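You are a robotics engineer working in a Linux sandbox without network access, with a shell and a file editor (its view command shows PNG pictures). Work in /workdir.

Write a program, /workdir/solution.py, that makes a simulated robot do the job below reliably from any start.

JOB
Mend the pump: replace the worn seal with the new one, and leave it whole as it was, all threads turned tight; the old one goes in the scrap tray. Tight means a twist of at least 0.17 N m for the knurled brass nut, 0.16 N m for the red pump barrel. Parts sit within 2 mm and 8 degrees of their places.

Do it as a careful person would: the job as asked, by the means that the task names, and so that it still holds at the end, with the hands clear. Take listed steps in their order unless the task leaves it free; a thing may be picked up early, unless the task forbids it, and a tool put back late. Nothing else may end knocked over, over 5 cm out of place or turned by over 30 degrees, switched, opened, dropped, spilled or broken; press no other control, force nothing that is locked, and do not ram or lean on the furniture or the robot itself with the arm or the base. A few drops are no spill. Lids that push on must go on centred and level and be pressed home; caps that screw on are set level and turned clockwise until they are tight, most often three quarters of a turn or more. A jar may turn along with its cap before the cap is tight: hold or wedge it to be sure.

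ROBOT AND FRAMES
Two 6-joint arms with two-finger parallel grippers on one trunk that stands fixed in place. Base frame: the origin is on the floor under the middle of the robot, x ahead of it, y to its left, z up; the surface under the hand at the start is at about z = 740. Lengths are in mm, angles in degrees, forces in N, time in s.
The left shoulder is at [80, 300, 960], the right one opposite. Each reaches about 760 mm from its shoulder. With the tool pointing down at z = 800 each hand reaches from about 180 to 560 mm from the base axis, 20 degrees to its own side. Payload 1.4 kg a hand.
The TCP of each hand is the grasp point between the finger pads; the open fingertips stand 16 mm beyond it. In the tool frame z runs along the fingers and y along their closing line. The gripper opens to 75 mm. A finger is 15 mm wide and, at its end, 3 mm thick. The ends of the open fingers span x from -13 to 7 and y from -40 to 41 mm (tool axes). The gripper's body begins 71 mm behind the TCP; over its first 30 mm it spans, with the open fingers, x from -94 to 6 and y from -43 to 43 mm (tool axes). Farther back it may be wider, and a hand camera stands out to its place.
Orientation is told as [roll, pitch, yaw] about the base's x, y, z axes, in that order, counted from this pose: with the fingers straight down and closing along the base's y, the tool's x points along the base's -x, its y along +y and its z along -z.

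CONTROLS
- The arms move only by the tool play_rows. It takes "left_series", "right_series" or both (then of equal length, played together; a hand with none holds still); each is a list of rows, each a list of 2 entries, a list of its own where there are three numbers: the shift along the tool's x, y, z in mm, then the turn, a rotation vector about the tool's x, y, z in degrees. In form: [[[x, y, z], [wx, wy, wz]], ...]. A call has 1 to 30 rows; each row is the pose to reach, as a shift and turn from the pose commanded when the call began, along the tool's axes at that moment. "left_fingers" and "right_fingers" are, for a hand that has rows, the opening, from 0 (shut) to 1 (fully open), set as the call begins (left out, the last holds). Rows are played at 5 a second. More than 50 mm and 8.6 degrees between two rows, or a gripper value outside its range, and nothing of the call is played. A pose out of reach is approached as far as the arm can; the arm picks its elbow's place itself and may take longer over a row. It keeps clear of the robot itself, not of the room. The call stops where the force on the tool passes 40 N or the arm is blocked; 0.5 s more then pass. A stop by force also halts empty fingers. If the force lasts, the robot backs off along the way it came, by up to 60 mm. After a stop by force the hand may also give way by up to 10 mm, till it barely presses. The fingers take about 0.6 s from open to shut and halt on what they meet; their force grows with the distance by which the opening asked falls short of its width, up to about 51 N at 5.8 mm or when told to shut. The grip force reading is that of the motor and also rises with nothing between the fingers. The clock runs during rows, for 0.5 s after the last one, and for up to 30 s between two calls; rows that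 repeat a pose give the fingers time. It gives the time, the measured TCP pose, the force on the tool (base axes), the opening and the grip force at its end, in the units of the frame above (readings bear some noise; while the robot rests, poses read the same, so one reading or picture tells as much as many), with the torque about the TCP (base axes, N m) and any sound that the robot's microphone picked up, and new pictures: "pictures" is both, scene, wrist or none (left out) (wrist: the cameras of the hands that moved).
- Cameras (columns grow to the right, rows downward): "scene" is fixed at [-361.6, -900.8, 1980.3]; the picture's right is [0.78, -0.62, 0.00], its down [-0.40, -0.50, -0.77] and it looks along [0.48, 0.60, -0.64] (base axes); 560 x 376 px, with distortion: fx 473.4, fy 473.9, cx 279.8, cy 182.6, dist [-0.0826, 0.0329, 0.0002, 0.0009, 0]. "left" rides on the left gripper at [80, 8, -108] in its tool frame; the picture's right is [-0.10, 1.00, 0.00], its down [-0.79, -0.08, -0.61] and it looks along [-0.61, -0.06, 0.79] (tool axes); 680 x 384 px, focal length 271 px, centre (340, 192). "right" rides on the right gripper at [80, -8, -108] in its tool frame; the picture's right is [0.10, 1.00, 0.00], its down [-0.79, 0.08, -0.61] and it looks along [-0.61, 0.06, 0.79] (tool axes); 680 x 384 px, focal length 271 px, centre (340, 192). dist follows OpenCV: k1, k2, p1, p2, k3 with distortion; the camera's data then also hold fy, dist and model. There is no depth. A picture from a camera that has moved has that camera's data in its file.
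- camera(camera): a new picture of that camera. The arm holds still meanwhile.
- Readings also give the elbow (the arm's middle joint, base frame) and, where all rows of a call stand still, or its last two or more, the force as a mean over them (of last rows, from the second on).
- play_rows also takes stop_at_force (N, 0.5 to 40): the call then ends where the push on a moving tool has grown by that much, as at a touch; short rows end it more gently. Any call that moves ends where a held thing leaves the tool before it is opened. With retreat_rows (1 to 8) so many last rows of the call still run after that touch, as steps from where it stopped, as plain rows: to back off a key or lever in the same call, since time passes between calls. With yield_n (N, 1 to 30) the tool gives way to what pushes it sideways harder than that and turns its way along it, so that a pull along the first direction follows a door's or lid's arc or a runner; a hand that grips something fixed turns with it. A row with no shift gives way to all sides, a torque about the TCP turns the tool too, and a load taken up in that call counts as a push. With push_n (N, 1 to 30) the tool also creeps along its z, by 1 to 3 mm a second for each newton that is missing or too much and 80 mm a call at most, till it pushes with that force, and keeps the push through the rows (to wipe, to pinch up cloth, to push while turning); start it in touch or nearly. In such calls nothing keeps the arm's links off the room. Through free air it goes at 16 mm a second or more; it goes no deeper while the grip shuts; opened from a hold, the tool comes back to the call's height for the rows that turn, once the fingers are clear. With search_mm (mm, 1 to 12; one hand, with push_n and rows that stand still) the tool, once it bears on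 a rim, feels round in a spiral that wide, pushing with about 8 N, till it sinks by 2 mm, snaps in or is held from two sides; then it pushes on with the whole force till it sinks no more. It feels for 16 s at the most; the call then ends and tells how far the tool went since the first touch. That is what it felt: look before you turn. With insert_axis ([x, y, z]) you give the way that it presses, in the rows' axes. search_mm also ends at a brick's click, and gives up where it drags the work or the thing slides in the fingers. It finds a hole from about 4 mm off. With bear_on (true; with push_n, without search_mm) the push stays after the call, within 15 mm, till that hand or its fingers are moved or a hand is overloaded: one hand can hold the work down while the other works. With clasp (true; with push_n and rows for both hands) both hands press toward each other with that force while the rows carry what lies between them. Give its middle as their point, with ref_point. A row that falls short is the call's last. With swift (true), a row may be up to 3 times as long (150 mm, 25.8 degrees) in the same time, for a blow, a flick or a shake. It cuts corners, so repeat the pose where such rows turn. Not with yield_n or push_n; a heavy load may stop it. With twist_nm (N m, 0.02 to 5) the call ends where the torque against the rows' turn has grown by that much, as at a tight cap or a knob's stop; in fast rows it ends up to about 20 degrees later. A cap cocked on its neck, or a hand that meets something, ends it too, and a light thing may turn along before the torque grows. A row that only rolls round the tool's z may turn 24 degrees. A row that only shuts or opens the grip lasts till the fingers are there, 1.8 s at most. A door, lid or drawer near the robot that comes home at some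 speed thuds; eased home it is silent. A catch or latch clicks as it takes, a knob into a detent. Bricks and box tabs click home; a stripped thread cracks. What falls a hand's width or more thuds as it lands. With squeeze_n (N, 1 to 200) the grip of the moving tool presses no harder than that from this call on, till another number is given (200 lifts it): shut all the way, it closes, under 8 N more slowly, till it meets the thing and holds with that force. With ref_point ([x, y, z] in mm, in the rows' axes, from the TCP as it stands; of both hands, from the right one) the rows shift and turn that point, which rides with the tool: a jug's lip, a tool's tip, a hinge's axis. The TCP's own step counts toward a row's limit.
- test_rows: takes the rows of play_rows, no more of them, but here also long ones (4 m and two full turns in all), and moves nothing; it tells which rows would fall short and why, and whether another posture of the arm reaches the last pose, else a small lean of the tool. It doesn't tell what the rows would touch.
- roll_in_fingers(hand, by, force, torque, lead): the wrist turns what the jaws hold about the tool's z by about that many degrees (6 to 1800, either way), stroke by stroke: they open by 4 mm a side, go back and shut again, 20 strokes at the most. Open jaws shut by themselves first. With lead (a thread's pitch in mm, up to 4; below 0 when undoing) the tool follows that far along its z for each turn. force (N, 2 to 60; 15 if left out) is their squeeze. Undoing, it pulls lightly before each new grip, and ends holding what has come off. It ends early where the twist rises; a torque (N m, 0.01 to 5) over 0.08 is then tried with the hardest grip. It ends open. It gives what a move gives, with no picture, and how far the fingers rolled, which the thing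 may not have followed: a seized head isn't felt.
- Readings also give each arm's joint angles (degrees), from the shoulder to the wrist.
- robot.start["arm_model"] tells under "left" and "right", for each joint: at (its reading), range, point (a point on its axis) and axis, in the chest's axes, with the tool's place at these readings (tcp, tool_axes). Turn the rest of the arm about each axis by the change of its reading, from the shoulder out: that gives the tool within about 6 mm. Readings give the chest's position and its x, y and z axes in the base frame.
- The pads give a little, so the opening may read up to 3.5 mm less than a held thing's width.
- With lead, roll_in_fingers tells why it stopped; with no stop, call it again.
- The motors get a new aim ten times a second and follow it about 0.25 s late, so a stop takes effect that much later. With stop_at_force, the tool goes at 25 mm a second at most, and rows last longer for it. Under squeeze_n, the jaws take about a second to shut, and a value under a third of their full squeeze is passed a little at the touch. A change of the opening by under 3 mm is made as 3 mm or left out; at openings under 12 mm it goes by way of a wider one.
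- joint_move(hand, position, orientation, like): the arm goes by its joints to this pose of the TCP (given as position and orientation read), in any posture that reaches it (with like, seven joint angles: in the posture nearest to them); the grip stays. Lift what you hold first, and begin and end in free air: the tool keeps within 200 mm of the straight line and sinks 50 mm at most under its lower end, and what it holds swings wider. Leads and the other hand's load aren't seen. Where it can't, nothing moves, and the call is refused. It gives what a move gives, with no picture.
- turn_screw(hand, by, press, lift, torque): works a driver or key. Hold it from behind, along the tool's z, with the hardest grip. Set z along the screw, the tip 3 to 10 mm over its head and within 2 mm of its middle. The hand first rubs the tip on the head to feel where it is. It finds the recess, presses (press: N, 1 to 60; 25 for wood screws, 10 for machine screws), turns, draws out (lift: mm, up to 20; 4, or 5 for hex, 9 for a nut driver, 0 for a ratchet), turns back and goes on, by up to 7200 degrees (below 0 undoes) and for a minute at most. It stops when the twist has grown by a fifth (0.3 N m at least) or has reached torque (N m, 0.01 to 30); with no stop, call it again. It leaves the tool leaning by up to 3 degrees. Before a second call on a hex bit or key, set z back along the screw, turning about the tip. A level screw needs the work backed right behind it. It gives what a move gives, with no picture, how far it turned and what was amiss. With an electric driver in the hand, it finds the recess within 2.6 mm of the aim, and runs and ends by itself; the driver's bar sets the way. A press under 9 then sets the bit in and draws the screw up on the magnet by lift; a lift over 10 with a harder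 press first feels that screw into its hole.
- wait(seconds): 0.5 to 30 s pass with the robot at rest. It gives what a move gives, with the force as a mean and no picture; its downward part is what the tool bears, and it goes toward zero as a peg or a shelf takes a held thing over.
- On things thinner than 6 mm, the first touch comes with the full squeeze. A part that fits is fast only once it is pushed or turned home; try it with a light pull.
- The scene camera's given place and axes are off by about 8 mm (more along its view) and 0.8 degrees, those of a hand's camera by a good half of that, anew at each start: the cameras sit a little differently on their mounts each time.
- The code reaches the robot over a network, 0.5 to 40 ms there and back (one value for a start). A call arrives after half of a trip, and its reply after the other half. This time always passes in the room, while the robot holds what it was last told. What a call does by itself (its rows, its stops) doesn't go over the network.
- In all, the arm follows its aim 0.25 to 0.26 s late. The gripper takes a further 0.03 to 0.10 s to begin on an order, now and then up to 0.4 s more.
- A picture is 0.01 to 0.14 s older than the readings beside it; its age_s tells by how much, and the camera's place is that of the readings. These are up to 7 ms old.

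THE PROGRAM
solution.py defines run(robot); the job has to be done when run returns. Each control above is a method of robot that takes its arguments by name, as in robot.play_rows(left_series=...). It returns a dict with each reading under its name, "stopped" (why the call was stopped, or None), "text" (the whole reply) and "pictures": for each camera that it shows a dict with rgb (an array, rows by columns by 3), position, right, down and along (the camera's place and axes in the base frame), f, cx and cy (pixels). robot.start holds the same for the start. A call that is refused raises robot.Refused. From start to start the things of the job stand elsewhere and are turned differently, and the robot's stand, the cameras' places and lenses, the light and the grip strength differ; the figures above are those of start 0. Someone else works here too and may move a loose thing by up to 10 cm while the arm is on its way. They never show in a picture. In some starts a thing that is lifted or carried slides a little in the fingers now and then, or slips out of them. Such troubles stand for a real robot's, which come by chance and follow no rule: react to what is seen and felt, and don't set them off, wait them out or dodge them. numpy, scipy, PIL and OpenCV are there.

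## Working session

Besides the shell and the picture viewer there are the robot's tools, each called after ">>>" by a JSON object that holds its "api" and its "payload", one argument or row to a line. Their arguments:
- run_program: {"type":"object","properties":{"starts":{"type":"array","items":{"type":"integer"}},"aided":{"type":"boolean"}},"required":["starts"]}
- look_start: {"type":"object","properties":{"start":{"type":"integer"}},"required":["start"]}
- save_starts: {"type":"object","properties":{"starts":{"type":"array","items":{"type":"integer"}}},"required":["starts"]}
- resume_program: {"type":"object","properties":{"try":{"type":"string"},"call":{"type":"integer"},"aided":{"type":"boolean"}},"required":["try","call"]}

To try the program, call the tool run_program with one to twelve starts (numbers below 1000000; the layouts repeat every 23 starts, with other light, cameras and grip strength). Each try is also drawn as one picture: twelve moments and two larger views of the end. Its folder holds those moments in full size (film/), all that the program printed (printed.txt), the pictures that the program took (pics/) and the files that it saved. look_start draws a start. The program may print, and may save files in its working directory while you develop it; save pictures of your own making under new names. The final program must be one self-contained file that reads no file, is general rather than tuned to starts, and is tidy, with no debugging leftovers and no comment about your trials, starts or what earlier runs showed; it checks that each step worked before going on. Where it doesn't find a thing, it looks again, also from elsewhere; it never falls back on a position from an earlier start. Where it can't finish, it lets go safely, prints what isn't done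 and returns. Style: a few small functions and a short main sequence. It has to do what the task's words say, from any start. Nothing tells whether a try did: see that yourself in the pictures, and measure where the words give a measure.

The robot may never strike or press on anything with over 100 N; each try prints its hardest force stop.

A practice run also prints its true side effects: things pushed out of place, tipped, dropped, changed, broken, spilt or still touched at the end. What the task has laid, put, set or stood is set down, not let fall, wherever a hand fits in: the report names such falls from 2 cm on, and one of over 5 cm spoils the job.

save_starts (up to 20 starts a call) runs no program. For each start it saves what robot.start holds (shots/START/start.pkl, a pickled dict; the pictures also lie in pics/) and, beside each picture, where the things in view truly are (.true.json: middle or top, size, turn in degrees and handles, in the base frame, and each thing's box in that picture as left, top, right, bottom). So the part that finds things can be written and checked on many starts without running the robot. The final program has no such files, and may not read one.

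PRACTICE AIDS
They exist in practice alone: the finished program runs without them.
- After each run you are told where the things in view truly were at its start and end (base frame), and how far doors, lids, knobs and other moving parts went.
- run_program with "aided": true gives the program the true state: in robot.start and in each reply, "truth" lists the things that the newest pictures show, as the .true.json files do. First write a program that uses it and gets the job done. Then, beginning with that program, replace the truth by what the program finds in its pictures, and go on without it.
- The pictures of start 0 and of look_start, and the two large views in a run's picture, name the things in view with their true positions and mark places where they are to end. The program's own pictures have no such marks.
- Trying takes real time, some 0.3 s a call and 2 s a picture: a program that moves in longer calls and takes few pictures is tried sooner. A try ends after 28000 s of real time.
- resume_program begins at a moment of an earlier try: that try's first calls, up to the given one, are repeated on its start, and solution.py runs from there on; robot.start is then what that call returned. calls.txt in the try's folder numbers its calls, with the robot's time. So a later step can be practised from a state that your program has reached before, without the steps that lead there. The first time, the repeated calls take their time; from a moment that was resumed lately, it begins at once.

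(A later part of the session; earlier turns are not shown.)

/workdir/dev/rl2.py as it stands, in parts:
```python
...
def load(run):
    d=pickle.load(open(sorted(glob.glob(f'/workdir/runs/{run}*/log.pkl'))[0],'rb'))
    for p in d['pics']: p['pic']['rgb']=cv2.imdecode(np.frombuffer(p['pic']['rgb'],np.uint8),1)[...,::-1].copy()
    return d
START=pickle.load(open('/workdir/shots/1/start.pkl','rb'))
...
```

```bash
cd /workdir/dev; cat p3_job.py; cat dbg.py; cat e17.py; cat e10.py; cat build.sh res.py tr.sh show.py
```

```text
# ---------------------------------------------------------------- the bench

class Bench:
    """What is where: the pump, the parts on it, and the loose things on the table."""

    OUTLOOKS = [((300, 290, 215), -10, 8), ((330, 130, 235), -25, 15), ((390, -10, 215), -45, 15),
                ((440, 270, 200), -25, 22), ((330, 30, 215), 20, 15), ((420, 330, 200), -75, 15)]
    PLACES = box(np.arange(220, 680, 4), np.arange(-260, 440, 4), TABLE)

    def __init__(self, hand):
        self.hand, self.lean = hand, 15
        self.mounted = {part: part.seat for part in (WORN, SPREADER, NUT, BARREL)}
        self.poses = {}

    def on_axis(self, z, yaw=None):
        pump = self.poses[PUMP].p
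        return upright(pump + UP * z, self.hand.arm.outward(pump) if yaw is None else yaw)

    def travel(self, pose, opening=None):
        self.hand.travel(pose, 195 if BARREL in self.mounted else 158, opening)

    def pump_bodies(self):
        parts = [body for part, z in self.mounted.items() for body in placed(part.bodies, Pose(UP * z))]
        return PUMP.bodies + STUD + parts

    def anchor(self, view, degrees=3.0):
        """Corrects the view's camera pose by the pump, and tells whether the pump was seen."""
        seen, share = view.fit(self.pump_bodies(), self.poses[PUMP], 12, degrees, 22)
        if share > .5:
            view.camera = self.poses[PUMP] @ seen.inv() @ view.camera
        return share > .5

    def locate(self, degrees=3.0):
        """Corrects the hand's pose by the pump."""
        for _ in range(2):
            view = self.hand.look()
            if self.anchor(view, degrees):
                return self.hand.correct(view.camera @ self.hand.mount.inv())
        raise Trouble('the pump is not seen')

    def outlooks(self):
        for (x, y, z), yaw, lean in self.OUTLOOKS:
            self.travel(upright((x, y, TABLE), yaw) @ grasp(z, lean), None if self.hand.held else 75)
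            yield self.hand.look()

    def find_pump(self):
        hand = self.hand
        for view in self.outlooks():
            score, guess = view.search(PUMP.marks, self.PLACES)
            seen, share = view.fit(self.pump_bodies(), guess, 25, 6, 20) if score > .25 else (None, 0)
            if share > .6:
                break
        else:
            raise Trouble('the pump is not found')
        self.poses[PUMP] = upright([*seen.p[:2], TABLE], bearing(seen.R[:, 0]))
        hand.correct(self.poses[PUMP] @ seen.inv() @ hand.pose)
        far_read, far_true = hand.read.p, hand.pose.p
        self.travel(self.on_axis(195).moved(-20 * self.on_axis(0).R[:, 0]) @ grasp(0, 22))
        self.locate()
        slew = bearing(far_read - hand.read.p) - bearing(far_true - hand.pose.p)
        shift = upright(hand.read.p * [1, 1, 0], slew) @ Pose(hand.pose.p * [-1, -1, 0])
        self.poses[PUMP], true = shift @ self.poses[PUMP], shift @ hand.pose
        hand.twist = Pose((-44, 0, 0)) @ upright((0, 0, 0), angle(hand.read.R.T @ true.R)[2]) @ Pose((44, 0, 0))
        hand.correct(true)

    def survey(self, wanted=None):
        """Looks over the table for the loose things until the wanted one is seen."""
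        views, scores = [], {}
        for view in self.outlooks():
            self.anchor(view)
            views.append(view)
            for thing in (TRAY, SEAL, BARREL, NUT, SPREADER, WORN if wanted is WORN else TRAY):
                if thing not in self.mounted and thing is not self.hand.held:
                    score, pose = view.search(thing.marks, self.PLACES)
                    if score > scores.get(thing, .5):
                        scores[thing], self.poses[thing] = score, pose
            if len(views) > 1 and TRAY in self.poses and (wanted is None or wanted in scores):
                return views
        raise Trouble(f'the {(wanted or TRAY).name} is not found')

    def bulk(self, *others):
        """Middles, radii and heights of all things but those named."""
        rows = np.array([[*(pose @ np.array([x, y, 0]))[:2], radius, height] for thing, pose in self.poses.items()
                         if thing not in others for x, y, radius, height in thing.bulk])
        return rows[:, :2], rows[:, 2], rows[:, 3]

    def approach(self, point, holds, opening, *others):
        """A frame at the point and a hold with which the hand comes down to it unhindered."""
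        hand, (middles, radii, heights) = self.hand, self.bulk(*others)

        def gap(pose):
            points = (pose @ envelope(opening))[:, None]
            return np.maximum(norm(points[..., :2] - middles, axis=2) - radii, points[..., 2] - TABLE - heights).min()

        for hold in holds:
            for room in (35, 22, 12):
                for yaw in sorted(range(-105, 106, 15), key=abs):
                    frame = upright(point, hand.arm.outward(point) + yaw)
                    pose = frame @ hold
                    if gap(pose) > room and hand.reaches(pose) and all(
                            gap(hand.arm.drawn_in(pose.moved(UP * z))) > room for z in (60, 110)):
                        return frame, hold
        raise Trouble('no free way for the hand')

    def free_place(self, part):
        """A bare place on the table, away from other things."""
        views = self.survey()
        places = box(np.arange(280, 420, 10), np.arange(-40, 380, 10), TABLE)
        around = places[:, None] + lathe((5, 0), (22, 0), (40, 0), (60, 0), n=12)
        places = places[np.any([view.shows('wood', around) for view in views], axis=0).all(1)]
        if not len(places):
            raise Trouble(f'no free place for the {part.name}')
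        middles, radii, heights = self.bulk(part)
        room = norm(places[:, None, :2] - middles, axis=2) - radii - .7 * np.maximum(heights, part.bulk[0][3])
        liked = self.poses[PUMP].p + ([-80, 260, 0] if part is BARREL else [-150, 0, 0])
        return places[np.argmax(np.minimum(room.min(1), 50) - .15 * norm(places - liked, axis=1))]

    def recheck(self, thing, close=False):
        """Looks at a loose thing from near by and tells how far it is from where it was thought to be."""
        view, before = self.hand.look(), self.poses[thing]
        score, pose = (1, before) if close else view.search(thing.marks, self.PLACES[norm(self.PLACES - before.p, axis=1) < 60])
        if score > .35 and thing.bodies:
            pose, score = view.fit(thing.bodies, upright(pose.p), (10, 10, 3), (.7, .7, .01), 12)
        if score <= .35:
            return np.inf
        self.poses[thing] = upright(pose.p, bearing(pose.R[:, 0]))
        return norm(pose.p - before.p)


# ---------------------------------------------------------------- at the table

LEANS = (15, 22, 28, 35)
BARREL_LEAN = 30


def pick(bench, part):
    """Takes a loose part from the table and returns the lean of the hand that holds it."""
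    hand, opening = bench.hand, part.width + 20
    holds = {grasp(part.tips, lean): lean for lean in ((BARREL_LEAN,) if part is BARREL else LEANS)}
    for _ in range(5):
        bench.survey(part)
        frame, hold = bench.approach(bench.poses[part].p, holds, opening, part)
        over = lambda z: Pose(bench.poses[part].p + UP * z, frame.R)
        bench.travel(over(65) @ hold, opening)
        if bench.recheck(part) > 25:
            continue
        hand.go(over(20) @ hold, mm=15)
        if bench.recheck(part, close=True) > 8:
            continue
        hand.go(over(4) @ hold, mm=6)
        hand.settle(over(0) @ hold)
        if bench.recheck(part, close=True) > 4:
            continue
        seen = over(0).inv() @ hand.pose
        if hand.grip(part, Pose(seen.p * [1, 0, 1], turn(angle(seen.R @ DOWN) * [0, 1, 0]) @ DOWN), part.squeeze):
            hand.go(over(50) @ hold, mm=12)
            hand.look()
            del bench.poses[part]
            return holds[hold]
        hand.release(opening)
    raise Trouble(f'the {part.name} cannot be taken')


def set_down(bench, frame, hold):
    """Lowers the held part till it or the fingertips bear on what is below, and lets go."""
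    hand, part = bench.hand, bench.hand.held
    low = max(0, -(hold @ envelope(0))[:, 2].min())
    bench.travel(frame.moved(UP * (low + 25)) @ hold)
    hand.go(frame.moved(UP * (low - 6)) @ hold, mm=4)
    hand.relax()
    hand.release(20 if part is BARREL else 12)
    hand.go(frame.moved(UP * 70) @ hold, mm=12)
    bench.poses[part] = frame


def park(bench, place):
    part = bench.hand.held
    set_down(bench, *bench.approach(place, [bench.hand.hold], part.width + 20, part))


def scrap(bench):
    """Lays the held seal in the tray."""
    holds = [grasp(WORN.tips, lean) for lean in LEANS]
    for _ in range(4):
        frame, hold = bench.approach(bench.poses[TRAY].p + UP * 4, holds, 42, TRAY, WORN)
        bench.travel(frame.moved(UP * 80) @ hold)
        if bench.recheck(TRAY) < 25:
            return set_down(bench, Pose(bench.poses[TRAY].p + UP * 4, frame.R), hold)
        bench.survey(TRAY)
    raise Trouble('the scrap tray is not found')


# ---------------------------------------------------------------- at the pump

def foot(bench):
    """Height of the held part's foot above the table."""
    return (bench.hand.pose @ bench.hand.hold.inv()).p[2] - TABLE


def seize(bench, part, hold, squeeze, yaw=None):
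    """Grips a part on the pump; the open fingers are already near it."""
    hand = bench.hand
    for _ in range(3):
        bench.locate()
        hand.settle(bench.on_axis(bench.mounted[part], yaw) @ hold, 1.3)
        if hand.grip(part, hold, squeeze):
            return
        hand.release(part.width + 24)
    raise Trouble(f'the {part.name} cannot be gripped')


def reach_for(bench, part, hold, yaw=None):
    """Brings the open fingers down round a part on the pump."""
    hand = bench.hand
    top = 188 if BARREL in bench.mounted else 152
    bench.travel(bench.on_axis(top + 16 - hold.p[2], yaw) @ hold, part.width + 24)
    bench.locate()
    hand.go(bench.on_axis(bench.mounted[part] + 2, yaw) @ hold, mm=12)


def stroke(bench, part):
    """The hold and the yaws, from clockwise to anticlockwise, of the widest turning stroke."""
    hold = grasp(part.turning, bench.lean)
    yaws = bench.hand.arm.outward(bench.poses[PUMP].p) + np.arange(-75, 76, 15)
    yaws = [yaw for yaw in yaws if bench.hand.reaches(bench.on_axis(part.seat + part.travel + 12, yaw) @ hold)]
    if len(yaws) < 4:
        raise Trouble('the pump is out of reach')
    return hold, yaws


def swing(bench, z, hold, yaws, **options):
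    bench.hand.go(*[bench.on_axis(z, yaw) @ hold for yaw in yaws[1:]], **options)


def unscrew(bench, part):
    """Turns the part, stroke by stroke, till it follows a light pull."""
    hand, (hold, yaws) = bench.hand, stroke(bench, part)
    advance = part.pitch * (yaws[-1] - yaws[0]) / 360
    reach_for(bench, part, hold, yaws[0])
    for done in np.arange(advance, 1.6 * part.travel, advance):
        seize(bench, part, hold, 200, yaws[0])
        z = bench.mounted[part] = part.seat + min(done, part.travel)
        swing(bench, z, hold, yaws)
        if done > .6 * part.travel:
            before = foot(bench)
            hand.go(bench.on_axis(z + (14 if done < 1.2 * part.travel else 30), yaws[-1]) @ hold, mm=7)
            if foot(bench) > before + 6:
                return
            hand.go(bench.on_axis(z, yaws[-1]) @ hold, mm=7)
        hand.release(24)
        swing(bench, z, hold, yaws[::-1])
    raise Trouble(f'the {part.name} does not come loose')


def draw_off(bench, part):
    """Lifts the gripped part clear of the rod."""
    hand = bench.hand
    yaw = bearing((hand.pose @ hand.hold.inv()).R[:, 0])
    for z in (160, 180, 205):
        hand.go(bench.on_axis(z, yaw) @ hand.hold, mm=8)
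        if foot(bench) > 147:
            del bench.mounted[part]
            return
    raise Trouble(f'the {part.name} does not come off')


def take_off(bench, part):
    hand = bench.hand
    place = None if part is WORN else bench.free_place(part)
    if part.pitch:
        unscrew(bench, part)
    if part is BARREL:
        hand.go(bench.on_axis(bench.mounted[part], bearing((hand.pose @ hand.hold.inv()).R[:, 0])) @ hand.hold, mm=7)
        hand.release(24)
    if not hand.held:
        hold = grasp(part.tips, BARREL_LEAN if part is BARREL else bench.lean)
        reach_for(bench, part, hold)
        seize(bench, part, hold, part.squeeze)
    draw_off(bench, part)
    scrap(bench) if part is WORN else park(bench, place)


def prepare(robot):
    hand, other = Hand(robot, 'left'), Hand(robot, 'right')
    other.go(other.pose.moved([-90, -70, 50]))
    for x, y in ((290, 320), (270, 260), (270, 380)):
        hand.go(upright((x, y, TABLE)) @ grasp(130, -6), opening=75)
        if hand.calibrate():
            break
    bench = Bench(hand)
    bench.find_pump()
    return bench


import pickle, sys, copy as _copy, time as _time
LOG, PICS, SNAP, OUT = [], [], [], []
np.set_printoptions(suppress=True, linewidth=200)
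THINGS = {t.name: t for t in (SEAL, WORN, SPREADER, NUT, BARREL, PUMP, TRAY)}
ROBOT = {}
def _tag(depth=2):
    fr = sys._getframe(depth); names = []
    while fr and len(names) < 3 and fr.f_code.co_name != 'run':
        n = fr.f_code.co_name
        if n not in ('play', 'note', '<module>', 'main', 'run', 'wrapped', '<lambda>') and not n.startswith('_'): names.append(n)
        fr = fr.f_back
    return '<'.join(names)
def say(*a):
    OUT.append(' '.join(str(np.round(x, 2)) if isinstance(x, (np.ndarray, float, np.floating)) else str(x) for x in a))
def _truth(r):
    return {t['name'].split()[-1] if 'seal' not in t['name'] else t['name']: (t['centre'], t['yaw'], t['tilt']) for t in r.get('truth', []) if any(w in t['name'] for w in ('seal', 'spreader', 'nut', 'barrel', 'scrap tray'))}
_note = Hand.note
def _note2(h, r):
    _note(h, r)
    aim = getattr(h, 'aim', h.read)
    LOG.append(dict(tag=_tag(), side=h.side, r={k: v for k, v in r.items() if k not in ('pictures', 'truth', 'arm_model')}, aim=(aim.p, aim.R), pose=(h.pose.p, h.pose.R), goal=getattr(h, 'goal', aim).p))
    e = Rotation.from_matrix(h.pose.R @ DOWN).as_euler('xyz', degrees=True)
    part = f" part={np.round((h.pose @ h.hold.inv()).p - [0, 0, TABLE], 1)}" if h.held else ''
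    say(f"{r['time']:6.1f} {h.side[0]} {_tag():24s} p={np.round(h.pose.p, 1)} o={np.round(e, 1)} miss={np.round(getattr(h, 'goal', aim).p - h.read.p, 1)} F={r[h.side + '_force']} Tz={h.torque[2]} w={h.width} g={r[h.side + '_gripper_force']}{part}")
    extra = [l for l in r['text'].split('\n') if not l.startswith(('left_', 'right_', 'time', 'chest', 'left joints allow', 'right joints allow', 'stops so far', 'taken', 'truth'))]
    if extra: say('       !', ' | '.join(extra)[:300])
Hand.note = _note2
class Spy:
    def __init__(s, robot): s.r, s.start, s.n = robot, robot.start, 0
    def __getattr__(s, k):
        def f(**kw):
            s.n += 1; s.last = getattr(s.r, k)(**kw); return s.last
        return f
_look = Hand.look
def _look2(h, **kw):
    before = h.hold
    v = _look(h, **kw); r = h.robot.last; pic = dict(r['pictures'][h.side])
    pic['rgb'] = cv2.imencode('.png', pic['rgb'][..., ::-1])[1].tobytes()
    PICS.append(dict(side=h.side, pic=pic, camera=(v.camera.p, v.camera.R), read=(h.read.p, h.read.R), mount=(h.mount.p, h.mount.R), gain=h.gain, width=float(h.width), t=LOG[-1]['r']['time'], tag=_tag(), truth=_truth(r),
                     held=h.held and h.held.name, hold=h.held and (before.p, before.R), masks=v.masks, fits=ROBOT.pop('fits', [])))
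    t = _truth(r).get(h.held.name) if h.held else None
    say(f'       pic {len(PICS) - 1} {_tag()}', *(['hold', h.hold.inv().p, angle(h.hold.R @ DOWN), 'part', (h.pose @ h.hold.inv()).p - [0, 0, TABLE], 'truth', t] if h.held else []))
    return v
Hand.look = _look2
_fit = View.fit
def _fit2(v, bodies, guess, mm, degrees, span):
    pose, share = _fit(v, bodies, guess, mm, degrees, span)
    rel = v.camera.inv() @ pose
    rec = dict(bodies=[(np.float32(b[0]), b[1], b[2]) for b in bodies], rel=(rel.p, rel.R), share=share, guess=(guess.p, guess.R), camera=(v.camera.p, v.camera.R), args=(mm, degrees, span))
    tag = _tag()
    (ROBOT.setdefault('fits', []) if tag.startswith('look') else PICS[-1]['fits']).append(rec)
    say('         fit', tag.split('<')[0], share, 'd', pose.p - guess.p, angle(pose.R @ guess.R.T))
    return pose, share
View.fit = _fit2
_search = View.search
def _search2(v, marks, places):
    score, pose = _search(v, marks, places)
    name = [n for n, t in THINGS.items() if t.marks is marks]
    if score > .2: say('         search', *name, float(score), pose.p[:2], round(bearing(pose.R[:, 0])), 'truth', PICS[-1]['truth'].get({'scrap tray': 'tray', 'pump': 'barrel'}.get(name[0], name[0])))
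    return score, pose
View.search = _search2
_correct = Hand.correct
def _correct2(h, true):
    _correct(h, true); say('         error', h.error.p, angle(h.error.R), 'true', h.pose.p)
Hand.correct = _correct2
def snap(bench, name):
    h = bench.hand; P = lambda p: p and (p.p.tolist(), p.R.tolist())
    SNAP.append(dict(name=name, calls=h.robot.n, time=LOG[-1]['r']['time'], poses={k: P(getattr(h, k)) for k in ('error', 'twist', 'aim', 'goal', 'mount', 'hold')}, lead=h.lead.tolist(), sag=h.sag.tolist(), gain=np.array(h.gain).tolist(), held=h.held and h.held.name,
                     mounted={k.name: float(z) for k, z in bench.mounted.items()}, things={k.name: P(p) for k, p in bench.poses.items()}, lean=bench.lean))
    say('==== SNAP', name, LOG[-1]['r']['time'])
def restore(robot, S):
    if 'left' not in robot.start.get('pictures', {}):
        robot.start.setdefault('pictures', {})['left'] = robot.camera(camera='left')['pictures']['left']
    h = Hand(robot, 'left'); P = lambda p: p and Pose(p[0], np.array(p[1]))
    for k, p in S['poses'].items(): setattr(h, k, P(p))
    h.lead, h.gain, h.held = np.array(S['lead']), np.array(S['gain']), THINGS.get(S['held'])
    h.sag = np.array(S.get('sag', np.zeros(6)))
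    b = Bench(h); b.lean = S['lean']
    b.mounted = {THINGS[k]: z for k, z in S['mounted'].items()}; b.poses = {THINGS[k]: P(p) for k, p in S['things'].items()}
    return b
def _stage(name):
    f = globals().get(name)
    def wrapped(bench, *a, **k):
        snap(bench, name + ' ' + ' '.join(getattr(x, 'name', '') for x in a)); return f(bench, *a, **k)
    if f: globals()[name] = wrapped
for _n in ('take_off', 'put_on', 'draw_off', 'slip_on', 'screw', 'tighten', 'withdraw'): _stage(_n)
_run = globals().get('run')
def run(robot):
    import traceback
    t = _time.time(); spy = Spy(robot)
    try: (globals().get('main') or _run)(spy)
    except Exception: say(traceback.format_exc()); print(traceback.format_exc()[-700:])
    finally:
        pickle.dump(dict(log=LOG, pics=PICS, snaps=SNAP, ncalls=spy.n), open('log.pkl', 'wb')); open('trace.txt', 'w').write('\n'.join(OUT) + '\n')
        print('real', round(_time.time() - t), 'cpu', round(_time.process_time()), 'pics', len(PICS), 'last', SNAP and SNAP[-1]['name'])
def main(robot):
    bench = restore(robot, S); hand = bench.hand; part = SEAL; opening = 46
    bench.poses[part] = upright([538.7, 10.8, 744])
    frame, hold = bench.approach(bench.poses[part].p, [grasp(part.tips, l) for l in LEANS], opening, part)
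    over = lambda z: Pose(bench.poses[part].p + UP * z, frame.R)
    bench.travel(over(25) @ hold, opening); bench.recheck(part, close=True)
    hand.settle(over(18) @ hold); bench.recheck(part, close=True)
    hand.go(over(-6) @ hold, mm=4)
    for sq in (1, 1.5, 2, 1):
        hand.play([hand.aim], 0, squeeze_n=sq); hand.play([hand.aim] * 4)
        hand.play([hand.aim] * 3, 36, squeeze_n=200)
    for w in (25.5, 25.5, 25.5):
        hand.play([hand.aim] * 3, 36); hand.play([hand.aim] * 3, w)
    seen = over(0).inv() @ hand.pose
    hand.held, hand.hold = part, grasp(1.4, -angle(seen.R @ DOWN)[1])
    hand.look(fresh=True)
    hand.go(over(50) @ hold, mm=12); hand.look(fresh=True); del bench.poses[part]
    snap(bench, 'lifted')
    bench.travel(bench.on_axis(STUD_TOP + 16) @ hand.hold)
    bench.locate(1)
    hand.settle(bench.on_axis(STUD_TOP + 14) @ hand.hold)
    snap(bench, 'over stud')
    def off():
        bench.locate(1)
        o = (hand.pose @ hand.hold.inv()).p - bench.on_axis(STUD_TOP).p
        say('   OFFSET', o @ bench.on_axis(0).R); return o
    o = off()
    hand.trim(-o + UP * 4); o = off()
    for k in range(5):
        if norm(o[:2]) < .5: break
        hand.trim(-o * [1, 1, 0]); o = off()
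    snap(bench, 'aimed')
    hand.trim(-o - UP * 3, .6); o = off()
    if o[2] < -2:
        hand.trim(-o - UP * 12, .6); o = off()
        hand.go(bench.on_axis(110) @ hand.hold, mm=4); off()
        hand.release(14); hand.go(bench.on_axis(150) @ hand.hold, mm=8); bench.mounted[SEAL] = 115; bench.locate(1)
        snap(bench, 'seal on')
def main(robot):
    bench = prepare(robot)
    for part in (BARREL, NUT, SPREADER, WORN):
        take_off(bench, part)
    snap(bench, 'stripped')
    lean = pick(bench, SEAL)
    if lean != bench.lean:
        park(bench, bench.free_place(SEAL))
        pick(bench, SEAL)
    snap(bench, 'seal in hand')
#!/bin/bash
# build.sh [main file]
cd /workdir/dev; cat p1_base.py p2_hand.py p3_job.py dbg.py $1 > ../solution.py; cd ..; python -c "import solution"
# res.py run snapname|list mainfile  -> builds solution.py that restores the snap as S; prints the call number
import sys, pickle, glob, subprocess
run=sorted(glob.glob(f'/workdir/runs/{sys.argv[1]}*'))[0]
d=pickle.load(open(run+'/log.pkl','rb'))
calls=[l.split() for l in open(run+'/calls.txt')]
calls=[(int(c[0]),float(c[1]),c[3]) for c in calls if c and c[0].isdigit()]
total=d.get('ncalls')
for k,s in enumerate(d['snaps']):
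    s['call']=s['calls']+(len(calls)-total if total else 0)
    if sys.argv[2]=='list': print(k,s['name'],s['time'],'call',s['call'],calls[s['call']-1])
if sys.argv[2]!='list':
    s=d['snaps'][int(sys.argv[2])]
    open('/tmp/S.py','w').write('S = '+repr(s)+'\n'+open(sys.argv[3]).read())
    subprocess.run(['./build.sh','/tmp/S.py'])
    print(run.split('/')[-1],s['name'],s['time'],'call',s['call'],calls[s['call']-1])
#!/bin/bash
# tr.sh [run] : compact trace
r=$(ls -d /workdir/runs/${1:-0}* | tail -1)
grep -v "   search\|   error\|fit anchor\|fit calib" $r/trace.txt | sed -E 's/ +/ /g; s/\[ /[/g; s/ \]/]/g; s/<[a-z_]+<[a-z_]+ p=/ p=/; s/ l / /' | cut -c1-${2:-190}
import sys; sys.path.insert(0,'/workdir/dev')
from rl2 import *
d=load(sys.argv[1]); cols=int(sys.argv[2]); sc=float(sys.argv[3]); x0,y0,x1,y1=map(int,sys.argv[4].split(','))
ims=[]
for k in map(int,sys.argv[5:]):
    im=cv2.resize(d['pics'][k]['pic']['rgb'][y0:y1,x0:x1],None,fx=sc,fy=sc,interpolation=cv2.INTER_CUBIC).copy()
    cv2.putText(im,str(k),(3,15),0,.5,(255,255,0),1); ims.append(im)
while len(ims)%cols: ims.append(ims[0]*0)
cv2.imwrite('/tmp/m.png',np.vstack([np.hstack(ims[i:i+cols]) for i in range(0,len(ims),cols)])[...,::-1])
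```

```bash
cd /workdir/dev; ./tr.sh 022 230 | head -80; cat rl2.py; ls /workdir/runs/022*; ls /workdir/runs/022*/film
```

```text
 525.3 restore p=[361.1 -45.8 821.9] o=[-0.3 -13.3 -52.4] miss=[0. 0. 0.] F=[3.1, -3.6, -4.6] Tz=0.02 w=39.4 g=0.1
 526.8 go p=[360.6 -42. 909.8] o=[0.1 -14.4 -49.9] miss=[-0.1 -1.5 5.2] F=[0.6, 0.1, -2.8] Tz=0.0 w=39.4 g=0.2
 530.5 go p=[534.1 11.3 787.8] o=[-0.2 -22.2 -15.8] miss=[0.3 0.7 -1.9] F=[3.7, -3.1, 1.7] Tz=0.01 w=46.0 g=0.0
 pic 0 recheck
 fit recheck 0.97 d [0.44 -0.1 -0.45] [0.11 0.49 0.]
 533.8 shiver<settle p=[534.5 13.1 775.4] o=[0.2 -21.7 -16.] miss=[0.4 -1.2 3.] F=[0.8, -0.4, -0.3] Tz=-0.01 w=46.0 g=0.1
 536.9 shiver<settle p=[534.5 12.8 777.3] o=[0.1 -21.8 -16.1] miss=[0.4 -0.9 1.1] F=[1.4, -1.0, -0.5] Tz=0.02 w=46.0 g=0.1
 pic 1 recheck
 fit recheck 0.98 d [-1.12 -2.02 0.7] [0.17 0.34 0.]
 538.8 go p=[534.8 10.8 760.1] o=[-0.1 -22.3 -16.1] miss=[-1. -0.9 -5.] F=[-1.6, 2.4, 3.2] Tz=-0.05 w=46.0 g=0.1
 541.3 p=[536. 10. 760.1] o=[-0.3 -22.6 -16.] miss=[-2.2 -0.1 -5.] F=[2.9, -2.4, 4.2] Tz=-0.01 w=23.8 g=1.9
 542.6 p=[536. 10. 760.] o=[-0.3 -22.6 -16.] miss=[-2.2 -0.1 -4.9] F=[2.9, -2.3, 3.9] Tz=-0.02 w=23.8 g=2.1
 544.0 p=[535.9 8.1 760.6] o=[-0.6 -22.6 -15.9] miss=[-2.1 1.8 -5.5] F=[4.4, -2.7, 2.4] Tz=0.01 w=35.9 g=0.1
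 545.7 p=[536. 8.5 760.6] o=[-0.3 -22.8 -16.] miss=[-2.2 1.4 -5.5] F=[-0.2, -0.5, 2.9] Tz=0.02 w=23.4 g=2.3
 547.1 p=[536.2 8.7 760.] o=[-0.3 -22.7 -16.] miss=[-2.4 1.2 -4.9] F=[-3.5, 1.9, 2.9] Tz=-0.02 w=23.4 g=2.1
 548.4 p=[536.1 8.1 760.4] o=[-0.5 -22.6 -16.] miss=[-2.3 1.8 -5.3] F=[-3.4, 1.7, 3.0] Tz=-0.01 w=36.3 g=0.0
 549.6 p=[536.6 9.4 760.1] o=[-0.4 -22.6 -15.7] miss=[-2.8 0.5 -5.] F=[-10.5, 6.5, 4.4] Tz=-0.08 w=21.8 g=2.2
 550.9 p=[536.2 8.5 760.] o=[-0.4 -22.6 -15.9] miss=[-2.4 1.4 -4.9] F=[-4.0, 3.5, 3.2] Tz=-0.05 w=22.2 g=3.4
 552.3 p=[535.4 6.2 760.4] o=[-0.9 -22.7 -15.9] miss=[-1.6 3.7 -5.3] F=[-4.4, 3.0, 2.8] Tz=-0.02 w=36.3 g=0.0
 554.1 p=[536.2 7.9 760.2] o=[-0.1 -22.9 -16.] miss=[-2.4 2. -5.1] F=[-2.6, 1.5, 2.2] Tz=0.03 w=23.4 g=1.8
 555.5 p=[536.3 7.9 760.2] o=[-0.2 -22.9 -16.] miss=[-2.5 2. -5.1] F=[-4.4, 1.9, 3.2] Tz=-0.04 w=23.4 g=2.3
 556.8 p=[535.8 6.6 760.] o=[-0.4 -22.8 -16.] miss=[-2. 3.3 -4.9] F=[-4.4, 2.0, 2.3] Tz=0.03 w=36.3 g=0.1
 557.9 p=[535.8 6.6 760.] o=[-0.4 -22.8 -16.] miss=[-2. 3.3 -4.9] F=[-4.8, 2.5, 2.6] Tz=-0.01 w=36.3 g=0.1
 559.3 p=[536.4 8.3 760.1] o=[-0.2 -22.9 -16.1] miss=[-2.6 1.6 -5.] F=[0.7, -1.1, 3.7] Tz=-0.01 w=25.4 g=1.3
 560.6 p=[536.3 7.2 760.4] o=[-0.3 -22.9 -16.1] miss=[-2.5 2.7 -5.3] F=[-2.2, 2.2, 2.8] Tz=-0.04 w=35.5 g=0.0
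 561.8 p=[536.5 7.8 760.2] o=[-0.1 -23. -16.] miss=[-2.7 2.1 -5.1] F=[2.0, 0.2, 2.8] Tz=-0.09 w=25.7 g=0.7
 562.9 p=[537. 10.4 760.2] o=[0.6 -22.9 -16.2] miss=[-3.2 -0.5 -5.1] F=[0.3, -0.3, 4.6] Tz=-0.02 w=35.5 g=0.0
 564.2 p=[536.7 9.3 760.2] o=[0.2 -22.9 -16.1] miss=[-2.9 0.6 -5.1] F=[-4.1, 2.5, 2.4] Tz=0.0 w=25.7 g=1.2
 fit look 1.0 d [-3.43 0.03 -0.] [-0. 0.67 0.]
 pic 2 hold [5.52 0.03 15.96] [0. -23.54 -0.] part [537.79 9.11 3.35] truth ([539.0, 7.0, 745.0], -32.0, 0)
 565.9 go p=[533. 12.4 803.3] o=[0.7 -21.3 -16.2] miss=[0.8 -2.5 7.8] F=[0.1, -0.1, -3.1] Tz=0.01 w=25.7 g=0.9 part=[533.7 12.5 46.4]
 fit look 0.95 d [-0.87 -0.01 -0.02] [0. 1.33 -0.]
 pic 3 hold [6.32 0.02 15.63] [0. -24.87 0.] part [532.84 12.69 46.43] truth ([534.0, 10.0, 786.0], -31.0, 2)
==== SNAP lifted 565.9
 567.5 go p=[519.2 21.8 908.3] o=[0.7 -21.2 -16.3] miss=[-0.7 -2.4 6.8] F=[-2.7, 1.3, -2.6] Tz=0.0 w=25.7 g=1.2 part=[519. 22.1 151.4]
 569.7 go p=[477.8 106.9 909.2] o=[-0.1 -24.2 -24.7] miss=[0.2 -0.5 4.6] F=[5.6, -3.1, 0.9] Tz=0.08 w=25.7 g=1.8 part=[478.4 106.7 152.4]
 fit look 0.98 d [0.65 -0.06 -3.58] [-0. -0.02 -0.]
 pic 4 locate hold [7.24 -0.04 19.15] [0. -24.85 -0.] part [478.93 106.34 148.78] truth ([478.0, 101.0, 891.0], -40.0, 1)
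 573.0 shiver<settle p=[476.6 106.6 915.1] o=[0. -24.8 -25.] miss=[0.9 0.2 0.4] F=[2.3, -1.3, 0.4] Tz=0.02 w=25.7 g=1.2 part=[477.9 106. 154.6]
==== SNAP over stud 573.0
 fit look 0.9 d [1.02 -0. -2.51] [-0. 0.21 -0.]
 pic 5 locate<off hold [7.37 -0.04 21.86] [0. -25.07 -0.] part [478.83 105.54 152.14] truth ([479.0, 104.0, 894.0], -40.0, 2)
 OFFSET [0.32 -0.06 11.07]
 576.2 shiver<trim p=[476.6 107. 907.3] o=[-0.1 -24. -25.] miss=[0.2 0.2 0.6] F=[-0.9, 0.8, 0.4] Tz=0.01 w=25.7 g=0.8 part=[478.5 106. 144.3]
 fit look 0.98 d [1.07 -0.09 -0.7] [-0. -1.1 -0.]
 pic 6 locate<off hold [7.37 -0.04 21.86] [0. -25.07 -0.] part [478.54 106. 144.34] truth ([479.0, 104.0, 887.0], -40.0, 1)
 OFFSET [-0.17 -0.05 3.85]
==== SNAP aimed 576.2
 579.5 shiver<trim p=[477. 106.7 902.1] o=[-0.1 -23.7 -25.] miss=[-0.1 0.4 -1.1] F=[-5.1, 1.8, -0.3] Tz=-0.06 w=25.7 g=1.9 part=[478.8 105.7 139.1]
 fit look 0.89 d [0.68 -0.11 1.21] [0. 10.32 -0.]
 pic 7 locate<off hold [6.25 -0.15 21.05] [0. -35.39 0.] part [479.44 105.35 140.33] truth ([478.0, 104.0, 884.0], -41.0, 12)
 OFFSET [1.22 0.02 -0.94]
import sys, pickle, glob, importlib.util
import numpy as np, cv2
np.set_printoptions(suppress=True, linewidth=220)
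ns={}
exec(''.join(open('/workdir/dev/'+f).read() for f in ('p1_base.py','p2_hand.py','p3_job.py')), globals())
def load(run):
    d=pickle.load(open(sorted(glob.glob(f'/workdir/runs/{run}*/log.pkl'))[0],'rb'))
    for p in d['pics']: p['pic']['rgb']=cv2.imdecode(np.frombuffer(p['pic']['rgb'],np.uint8),1)[...,::-1].copy()
    return d
START=pickle.load(open('/workdir/shots/1/start.pkl','rb'))
def plot(panels, T=None, W=1250, H=165, out='/tmp/m.png'):
    """panels: list of (label, [(t, y), ...])"""
    cols=[(200,80,0),(0,0,220),(0,150,0),(150,0,150)]
    T=T or (min(np.min(t) for _,c in panels for t,_ in c),max(np.max(t) for _,c in panels for t,_ in c))
    ims=[]
    for label,curves in panels:
        im=np.full((H,W,3),255,np.uint8); lo=min(np.min(y) for _,y in curves); hi=max(np.max(y) for _,y in curves)+1e-6
        step=[s for s in (.05,.1,.2,.5,1,2,5,10,20,50,100) if (hi-lo)/s<8][0]
        Y=lambda y:H-8-(np.array(y)-lo)/(hi-lo)*(H-16)
        for g in np.arange(np.ceil(lo/step)*step,hi,step):
            cv2.line(im,(45,int(Y(g))),(W,int(Y(g))),(220,220,220)); cv2.putText(im,f'{g:.1f}',(0,int(Y(g))+4),0,.38,(0,0,0))
        for (t,y),c in zip(curves,cols):
            pts=np.int32(np.c_[50+(np.array(t)-T[0])/(T[1]-T[0])*(W-60),Y(y)]); cv2.polylines(im,[pts],False,c,1,cv2.LINE_AA)
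            for p in pts: cv2.circle(im,tuple(p),2,c,-1)
        cv2.putText(im,str(label),(55,14),0,.5,(0,0,0)); im[-1]=0; ims.append(im)
    cv2.imwrite(out,np.vstack(ims))
def joints(d,t0=0,t1=1e9):
    arm=Arm(START,'left'); T,QA,QR=[],[],[]
    for e in d['log']:
        r=e['r']
        if t0<=r['time']<=t1 and e['side']=='left':
            q=np.array(r['left_joint angles'])[arm.used]
            read=Pose(r['left_position'],Rotation.from_euler('xyz',r['left_orientation'],degrees=True).as_matrix()@DOWN)
            T.append(r['time']); QA.append(arm.angles(Pose(*e['aim']),q)); QR.append(arm.angles(read,q))
    return np.array(T),np.array(QA),np.array(QR)
def mkview(p, camera=None):
    v=View(p['pic'],p['gain'],camera or Pose(*p['camera'])); v.masks=p['masks']; return v
calls.txt
film
film.png
log.pkl
pics
printed.txt
solution.py
trace.txt
00_524s.png
01_524s.png
02_524s.png
03_552s.png
04_552s.png
05_552s.png
06_552s.png
07_552s.png
08_552s.png
09_580s.png
10_580s.png
11_580s.png
```

```bash
cd /workdir/dev; python show.py 022 3 2.2 250,130,450,300 2 3 4 5 6 7; ls /workdir/runs/; cat /workdir/shots/1/pics/000_scene.true.json | head -80
```

```text
003_start1
004_start1
005_start1
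006_start1
006_start2
007_start1
008_start1
009_start1
010_start1
011_start1
012_start1
013_start1
014_start1
015_start1
016_start1
017_start1
018_start1
019_start1
020_start1
021_start1
022_start1
{"time_s": 0.0, "things": [{"name": "new seal", "centre": [538.0, 7.0, 745.0], "size": [29.0, 29.0, 10.0], "yaw": -40.0, "tilt": 0, "foot_top_z": [740.0, 750.0], "box": [339, 225, 352, 238]}, {"name": "red pump barrel", "centre": [477.0, 105.0, 854.0], "size": [35.0, 35.0, 128.0], "yaw": -90.0, "tilt": 0, "foot_top_z": [790.0, 918.0], "box": [290, 161, 309, 209]}, {"name": "scrap", "top": [358.0, -49.0, 744.0], "size": [69.0, 94.0], "yaw": 162.0}, {"name": "brush wheel", "centre": [437.0, -290.0, 756.0], "size": [33.0, 44.0, 33.0], "yaw": -75.0, "tilt": 0, "foot_top_z": [740.0, 773.0], "box": [396, 356, 415, 377]}, {"name": "front orange clip", "centre": [432.0, -433.0, 776.0], "handles": [[425.0, -433.0, 778.0]], "moves": "turns", "axis": [0.0, -1.0, 0.0], "pivot": [445.0, -433.0, 774.0], "now": 80.0, "shut_open": [0.0, 80.0]}, {"name": "brush wheel", "centre": [517.0, -300.0, 756.0], "size": [33.0, 44.0, 33.0], "yaw": -84.0, "tilt": 0, "foot_top_z": [740.0, 773.0]}, {"name": "paddle wheel", "centre": [512.0, -235.0, 756.0], "size": [33.0, 44.0, 33.0], "yaw": -100.0, "tilt": 0, "foot_top_z": [740.0, 773.0]}, {"name": "black handle", "centre": [470.0, -180.0, 751.0], "size": [22.0, 89.0, 23.0], "yaw": -86.0, "tilt": 0, "foot_top_z": [740.0, 763.0]}, {"name": "blue cleaner tub", "centre": [461.0, -425.0, 764.0], "size": [150.0, 66.0, 48.0], "yaw": -90.0, "tilt": 0, "foot_top_z": [740.0, 788.0], "box": [450, 373, 463, 380]}, {"name": "back orange clip", "centre": [512.0, -433.0, 776.0], "handles": [[519.0, -433.0, 777.0]], "moves": "turns", "axis": [0.0, 1.0, 0.0], "pivot": [499.0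, -433.0, 774.0], "now": 80.0, "shut_open": [0.0, 80.0]}, {"name": "yellow sponge", "centre": [437.0, -550.0, 767.0], "size": [20.0, 36.0, 54.0], "yaw": -76.0, "tilt": 0, "foot_top_z": [740.0, 794.0]}, {"name": "scrap tray", "centre": [358.0, -49.0, 751.0], "size": [75.0, 100.0, 22.0], "yaw": 162.0, "tilt": 0, "foot_top_z": [740.0, 762.0], "box": [271, 264, 314, 318]}, {"name": "leaflet", "centre": [726.0, -425.0, 873.0], "size": [420.0, 193.0, 265.0], "yaw": -90.0, "tilt": 0, "foot_top_z": [740.0, 1005.0], "box": [477, 172, 573, 379]}, {"name": "clear cleaner lid", "centre": [517.0, -615.0, 758.0], "size": [156.0, 50.0, 37.0], "yaw": -87.0, "tilt": 0, "foot_top_z": [740.0, 777.0]}, {"name": "leaflet", "centre": [739.0, 32.0, 873.0], "size": [420.0, 193.0, 265.0], "yaw": -96.0, "tilt": 0, "foot_top_z": [740.0, 1005.0], "box": [326, 41, 526, 265]}]}
```

View /tmp/m.png

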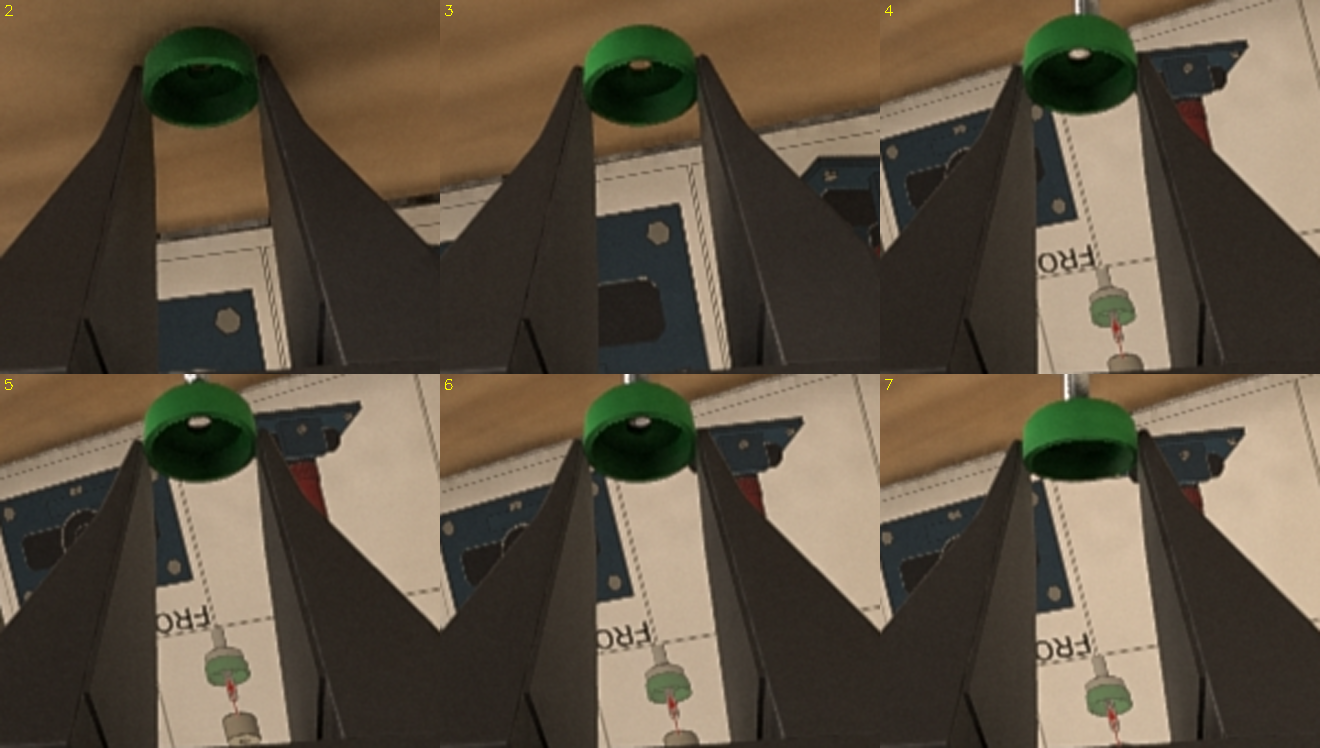

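```bash
cd /workdir/dev; python - <<'E'
from rl2 import *
import json
print(START['arm_model']['left']['range'], START['arm_model']['right']['range'])
for k in range(23):
    s=pickle.load(open(f'/workdir/shots/{k}/start.pkl','rb'))
    T={}
    for f in glob.glob(f'/workdir/shots/{k}/pics/*.true.json'):
        for t in json.load(open(f))['things']: T.setdefault(t['name'],t)
    g=lambda n:(T[n]['centre'][:2], T[n]['yaw']) if n in T else None
    print(k,'pump',g('red pump barrel'),'seal',g('new seal'),'tray',g('scrap tray'),'f',[round(s['pictures'][c]['f']) for c in('left','right')],'dist' in s['pictures']['right'], [round(s['pictures'][c]['cx']) for c in('left','right')])
E
```

```text
[[-148.0, 173.0], [-88.0, 118.0], [0.0, 0.0], [2.0, 175.0], [-88.0, 88.0], [2.0, 178.0], [-118.0, 118.0]] [[-148.0, 173.0], [-88.0, 118.0], [0.0, 0.0], [2.0, 175.0], [-88.0, 88.0], [2.0, 178.0], [-118.0, 118.0]]
0 pump ([477.0, 205.0], -90.0) seal ([575.0, 188.0], -85.0) tray ([501.0, 58.0], -42.0) f [271, 271] False [340, 340]
1 pump ([477.0, 105.0], -90.0) seal ([538.0, 7.0], -40.0) tray ([358.0, -49.0], 162.0) f [271, 271] False [340, 340]
2 pump ([477.0, 55.0], -90.0) seal ([446.0, 162.0], -142.0) tray ([432.0, -113.0], 85.0) f [271, 271] False [340, 340]
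3 pump ([477.0, 155.0], -90.0) seal ([514.0, 265.0], 40.0) tray ([366.0, 76.0], -139.0) f [271, 271] False [340, 340]
4 pump ([477.0, 105.0], -90.0) seal ([444.0, 208.0], -18.0) tray ([449.0, -30.0], -87.0) f [271, 271] False [340, 340]
5 pump ([477.0, 55.0], -90.0) seal ([371.0, 50.0], -133.0) tray ([423.0, -151.0], 79.0) f [271, 271] False [340, 340]
6 pump ([477.0, 105.0], -90.0) seal ([407.0, 86.0], 1.0) tray ([400.0, -31.0], 122.0) f [271, 271] False [340, 340]
7 pump ([477.0, 105.0], -90.0) seal ([539.0, -72.0], -16.0) tray ([402.0, -56.0], -56.0) f [271, 271] False [340, 340]
8 pump ([477.0, 155.0], -90.0) seal ([468.0, 2.0], 102.0) tray ([552.0, -31.0], 8.0) f [271, 271] False [340, 340]
9 pump ([477.0, 105.0], -90.0) seal ([450.0, -93.0], -74.0) tray ([366.0, 78.0], -177.0) f [271, 271] False [340, 340]
10 pump ([477.0, 105.0], -90.0) seal ([495.0, -21.0], -29.0) tray ([315.0, -16.0], 153.0) f [271, 271] False [340, 340]
11 pump ([477.0, 105.0], -90.0) seal ([545.0, -15.0], -47.0) tray ([370.0, -38.0], -134.0) f [271, 271] False [340, 340]
12 pump ([477.0, 105.0], -90.0) seal ([343.0, 26.0], 102.0) tray ([451.0, -69.0], -146.0) f [271, 271] False [340, 340]
13 pump ([477.0, 105.0], -90.0) seal ([490.0, -38.0], 125.0) tray ([388.0, -1.0], 57.0) f [271, 271] False [340, 340]
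14 pump ([477.0, 105.0], -90.0) seal ([350.0, 142.0], -89.0) tray ([472.0, -49.0], 148.0) f [271, 271] False [340, 340]
15 pump ([477.0, 105.0], -90.0) seal ([349.0, -19.0], 148.0) tray ([525.0, -35.0], -60.0) f [271, 271] False [340, 340]
16 pump ([477.0, 105.0], -90.0) seal ([581.0, 14.0], 131.0) tray ([459.0, -76.0], 111.0) f [271, 271] False [340, 340]
17 pump ([477.0, 105.0], -90.0) seal ([455.0, -77.0], -33.0) tray ([358.0, -103.0], 180.0) f [271, 271] False [340, 340]
18 pump ([477.0, 105.0], -90.0) seal ([484.0, -45.0], 37.0) tray ([561.0, 148.0], -161.0) f [271, 271] False [340, 340]
19 pump ([477.0, 105.0], -90.0) seal ([507.0, -90.0], -175.0) tray ([329.0, -32.0], -36.0) f [271, 271] False [340, 340]
20 pump ([477.0, 155.0], -90.0) seal ([503.0, 27.0], -63.0) tray ([419.0, -8.0], -177.0) f [271, 271] False [340, 340]
21 pump ([477.0, 105.0], -90.0) seal ([355.0, -10.0], 142.0) tray ([467.0, -73.0], 40.0) f [271, 271] False [340, 340]
22 pump ([527.0, 155.0], -90.0) seal ([435.0, 185.0], -159.0) tray ([406.0, 65.0], -84.0) f [271, 271] False [340, 340]
```

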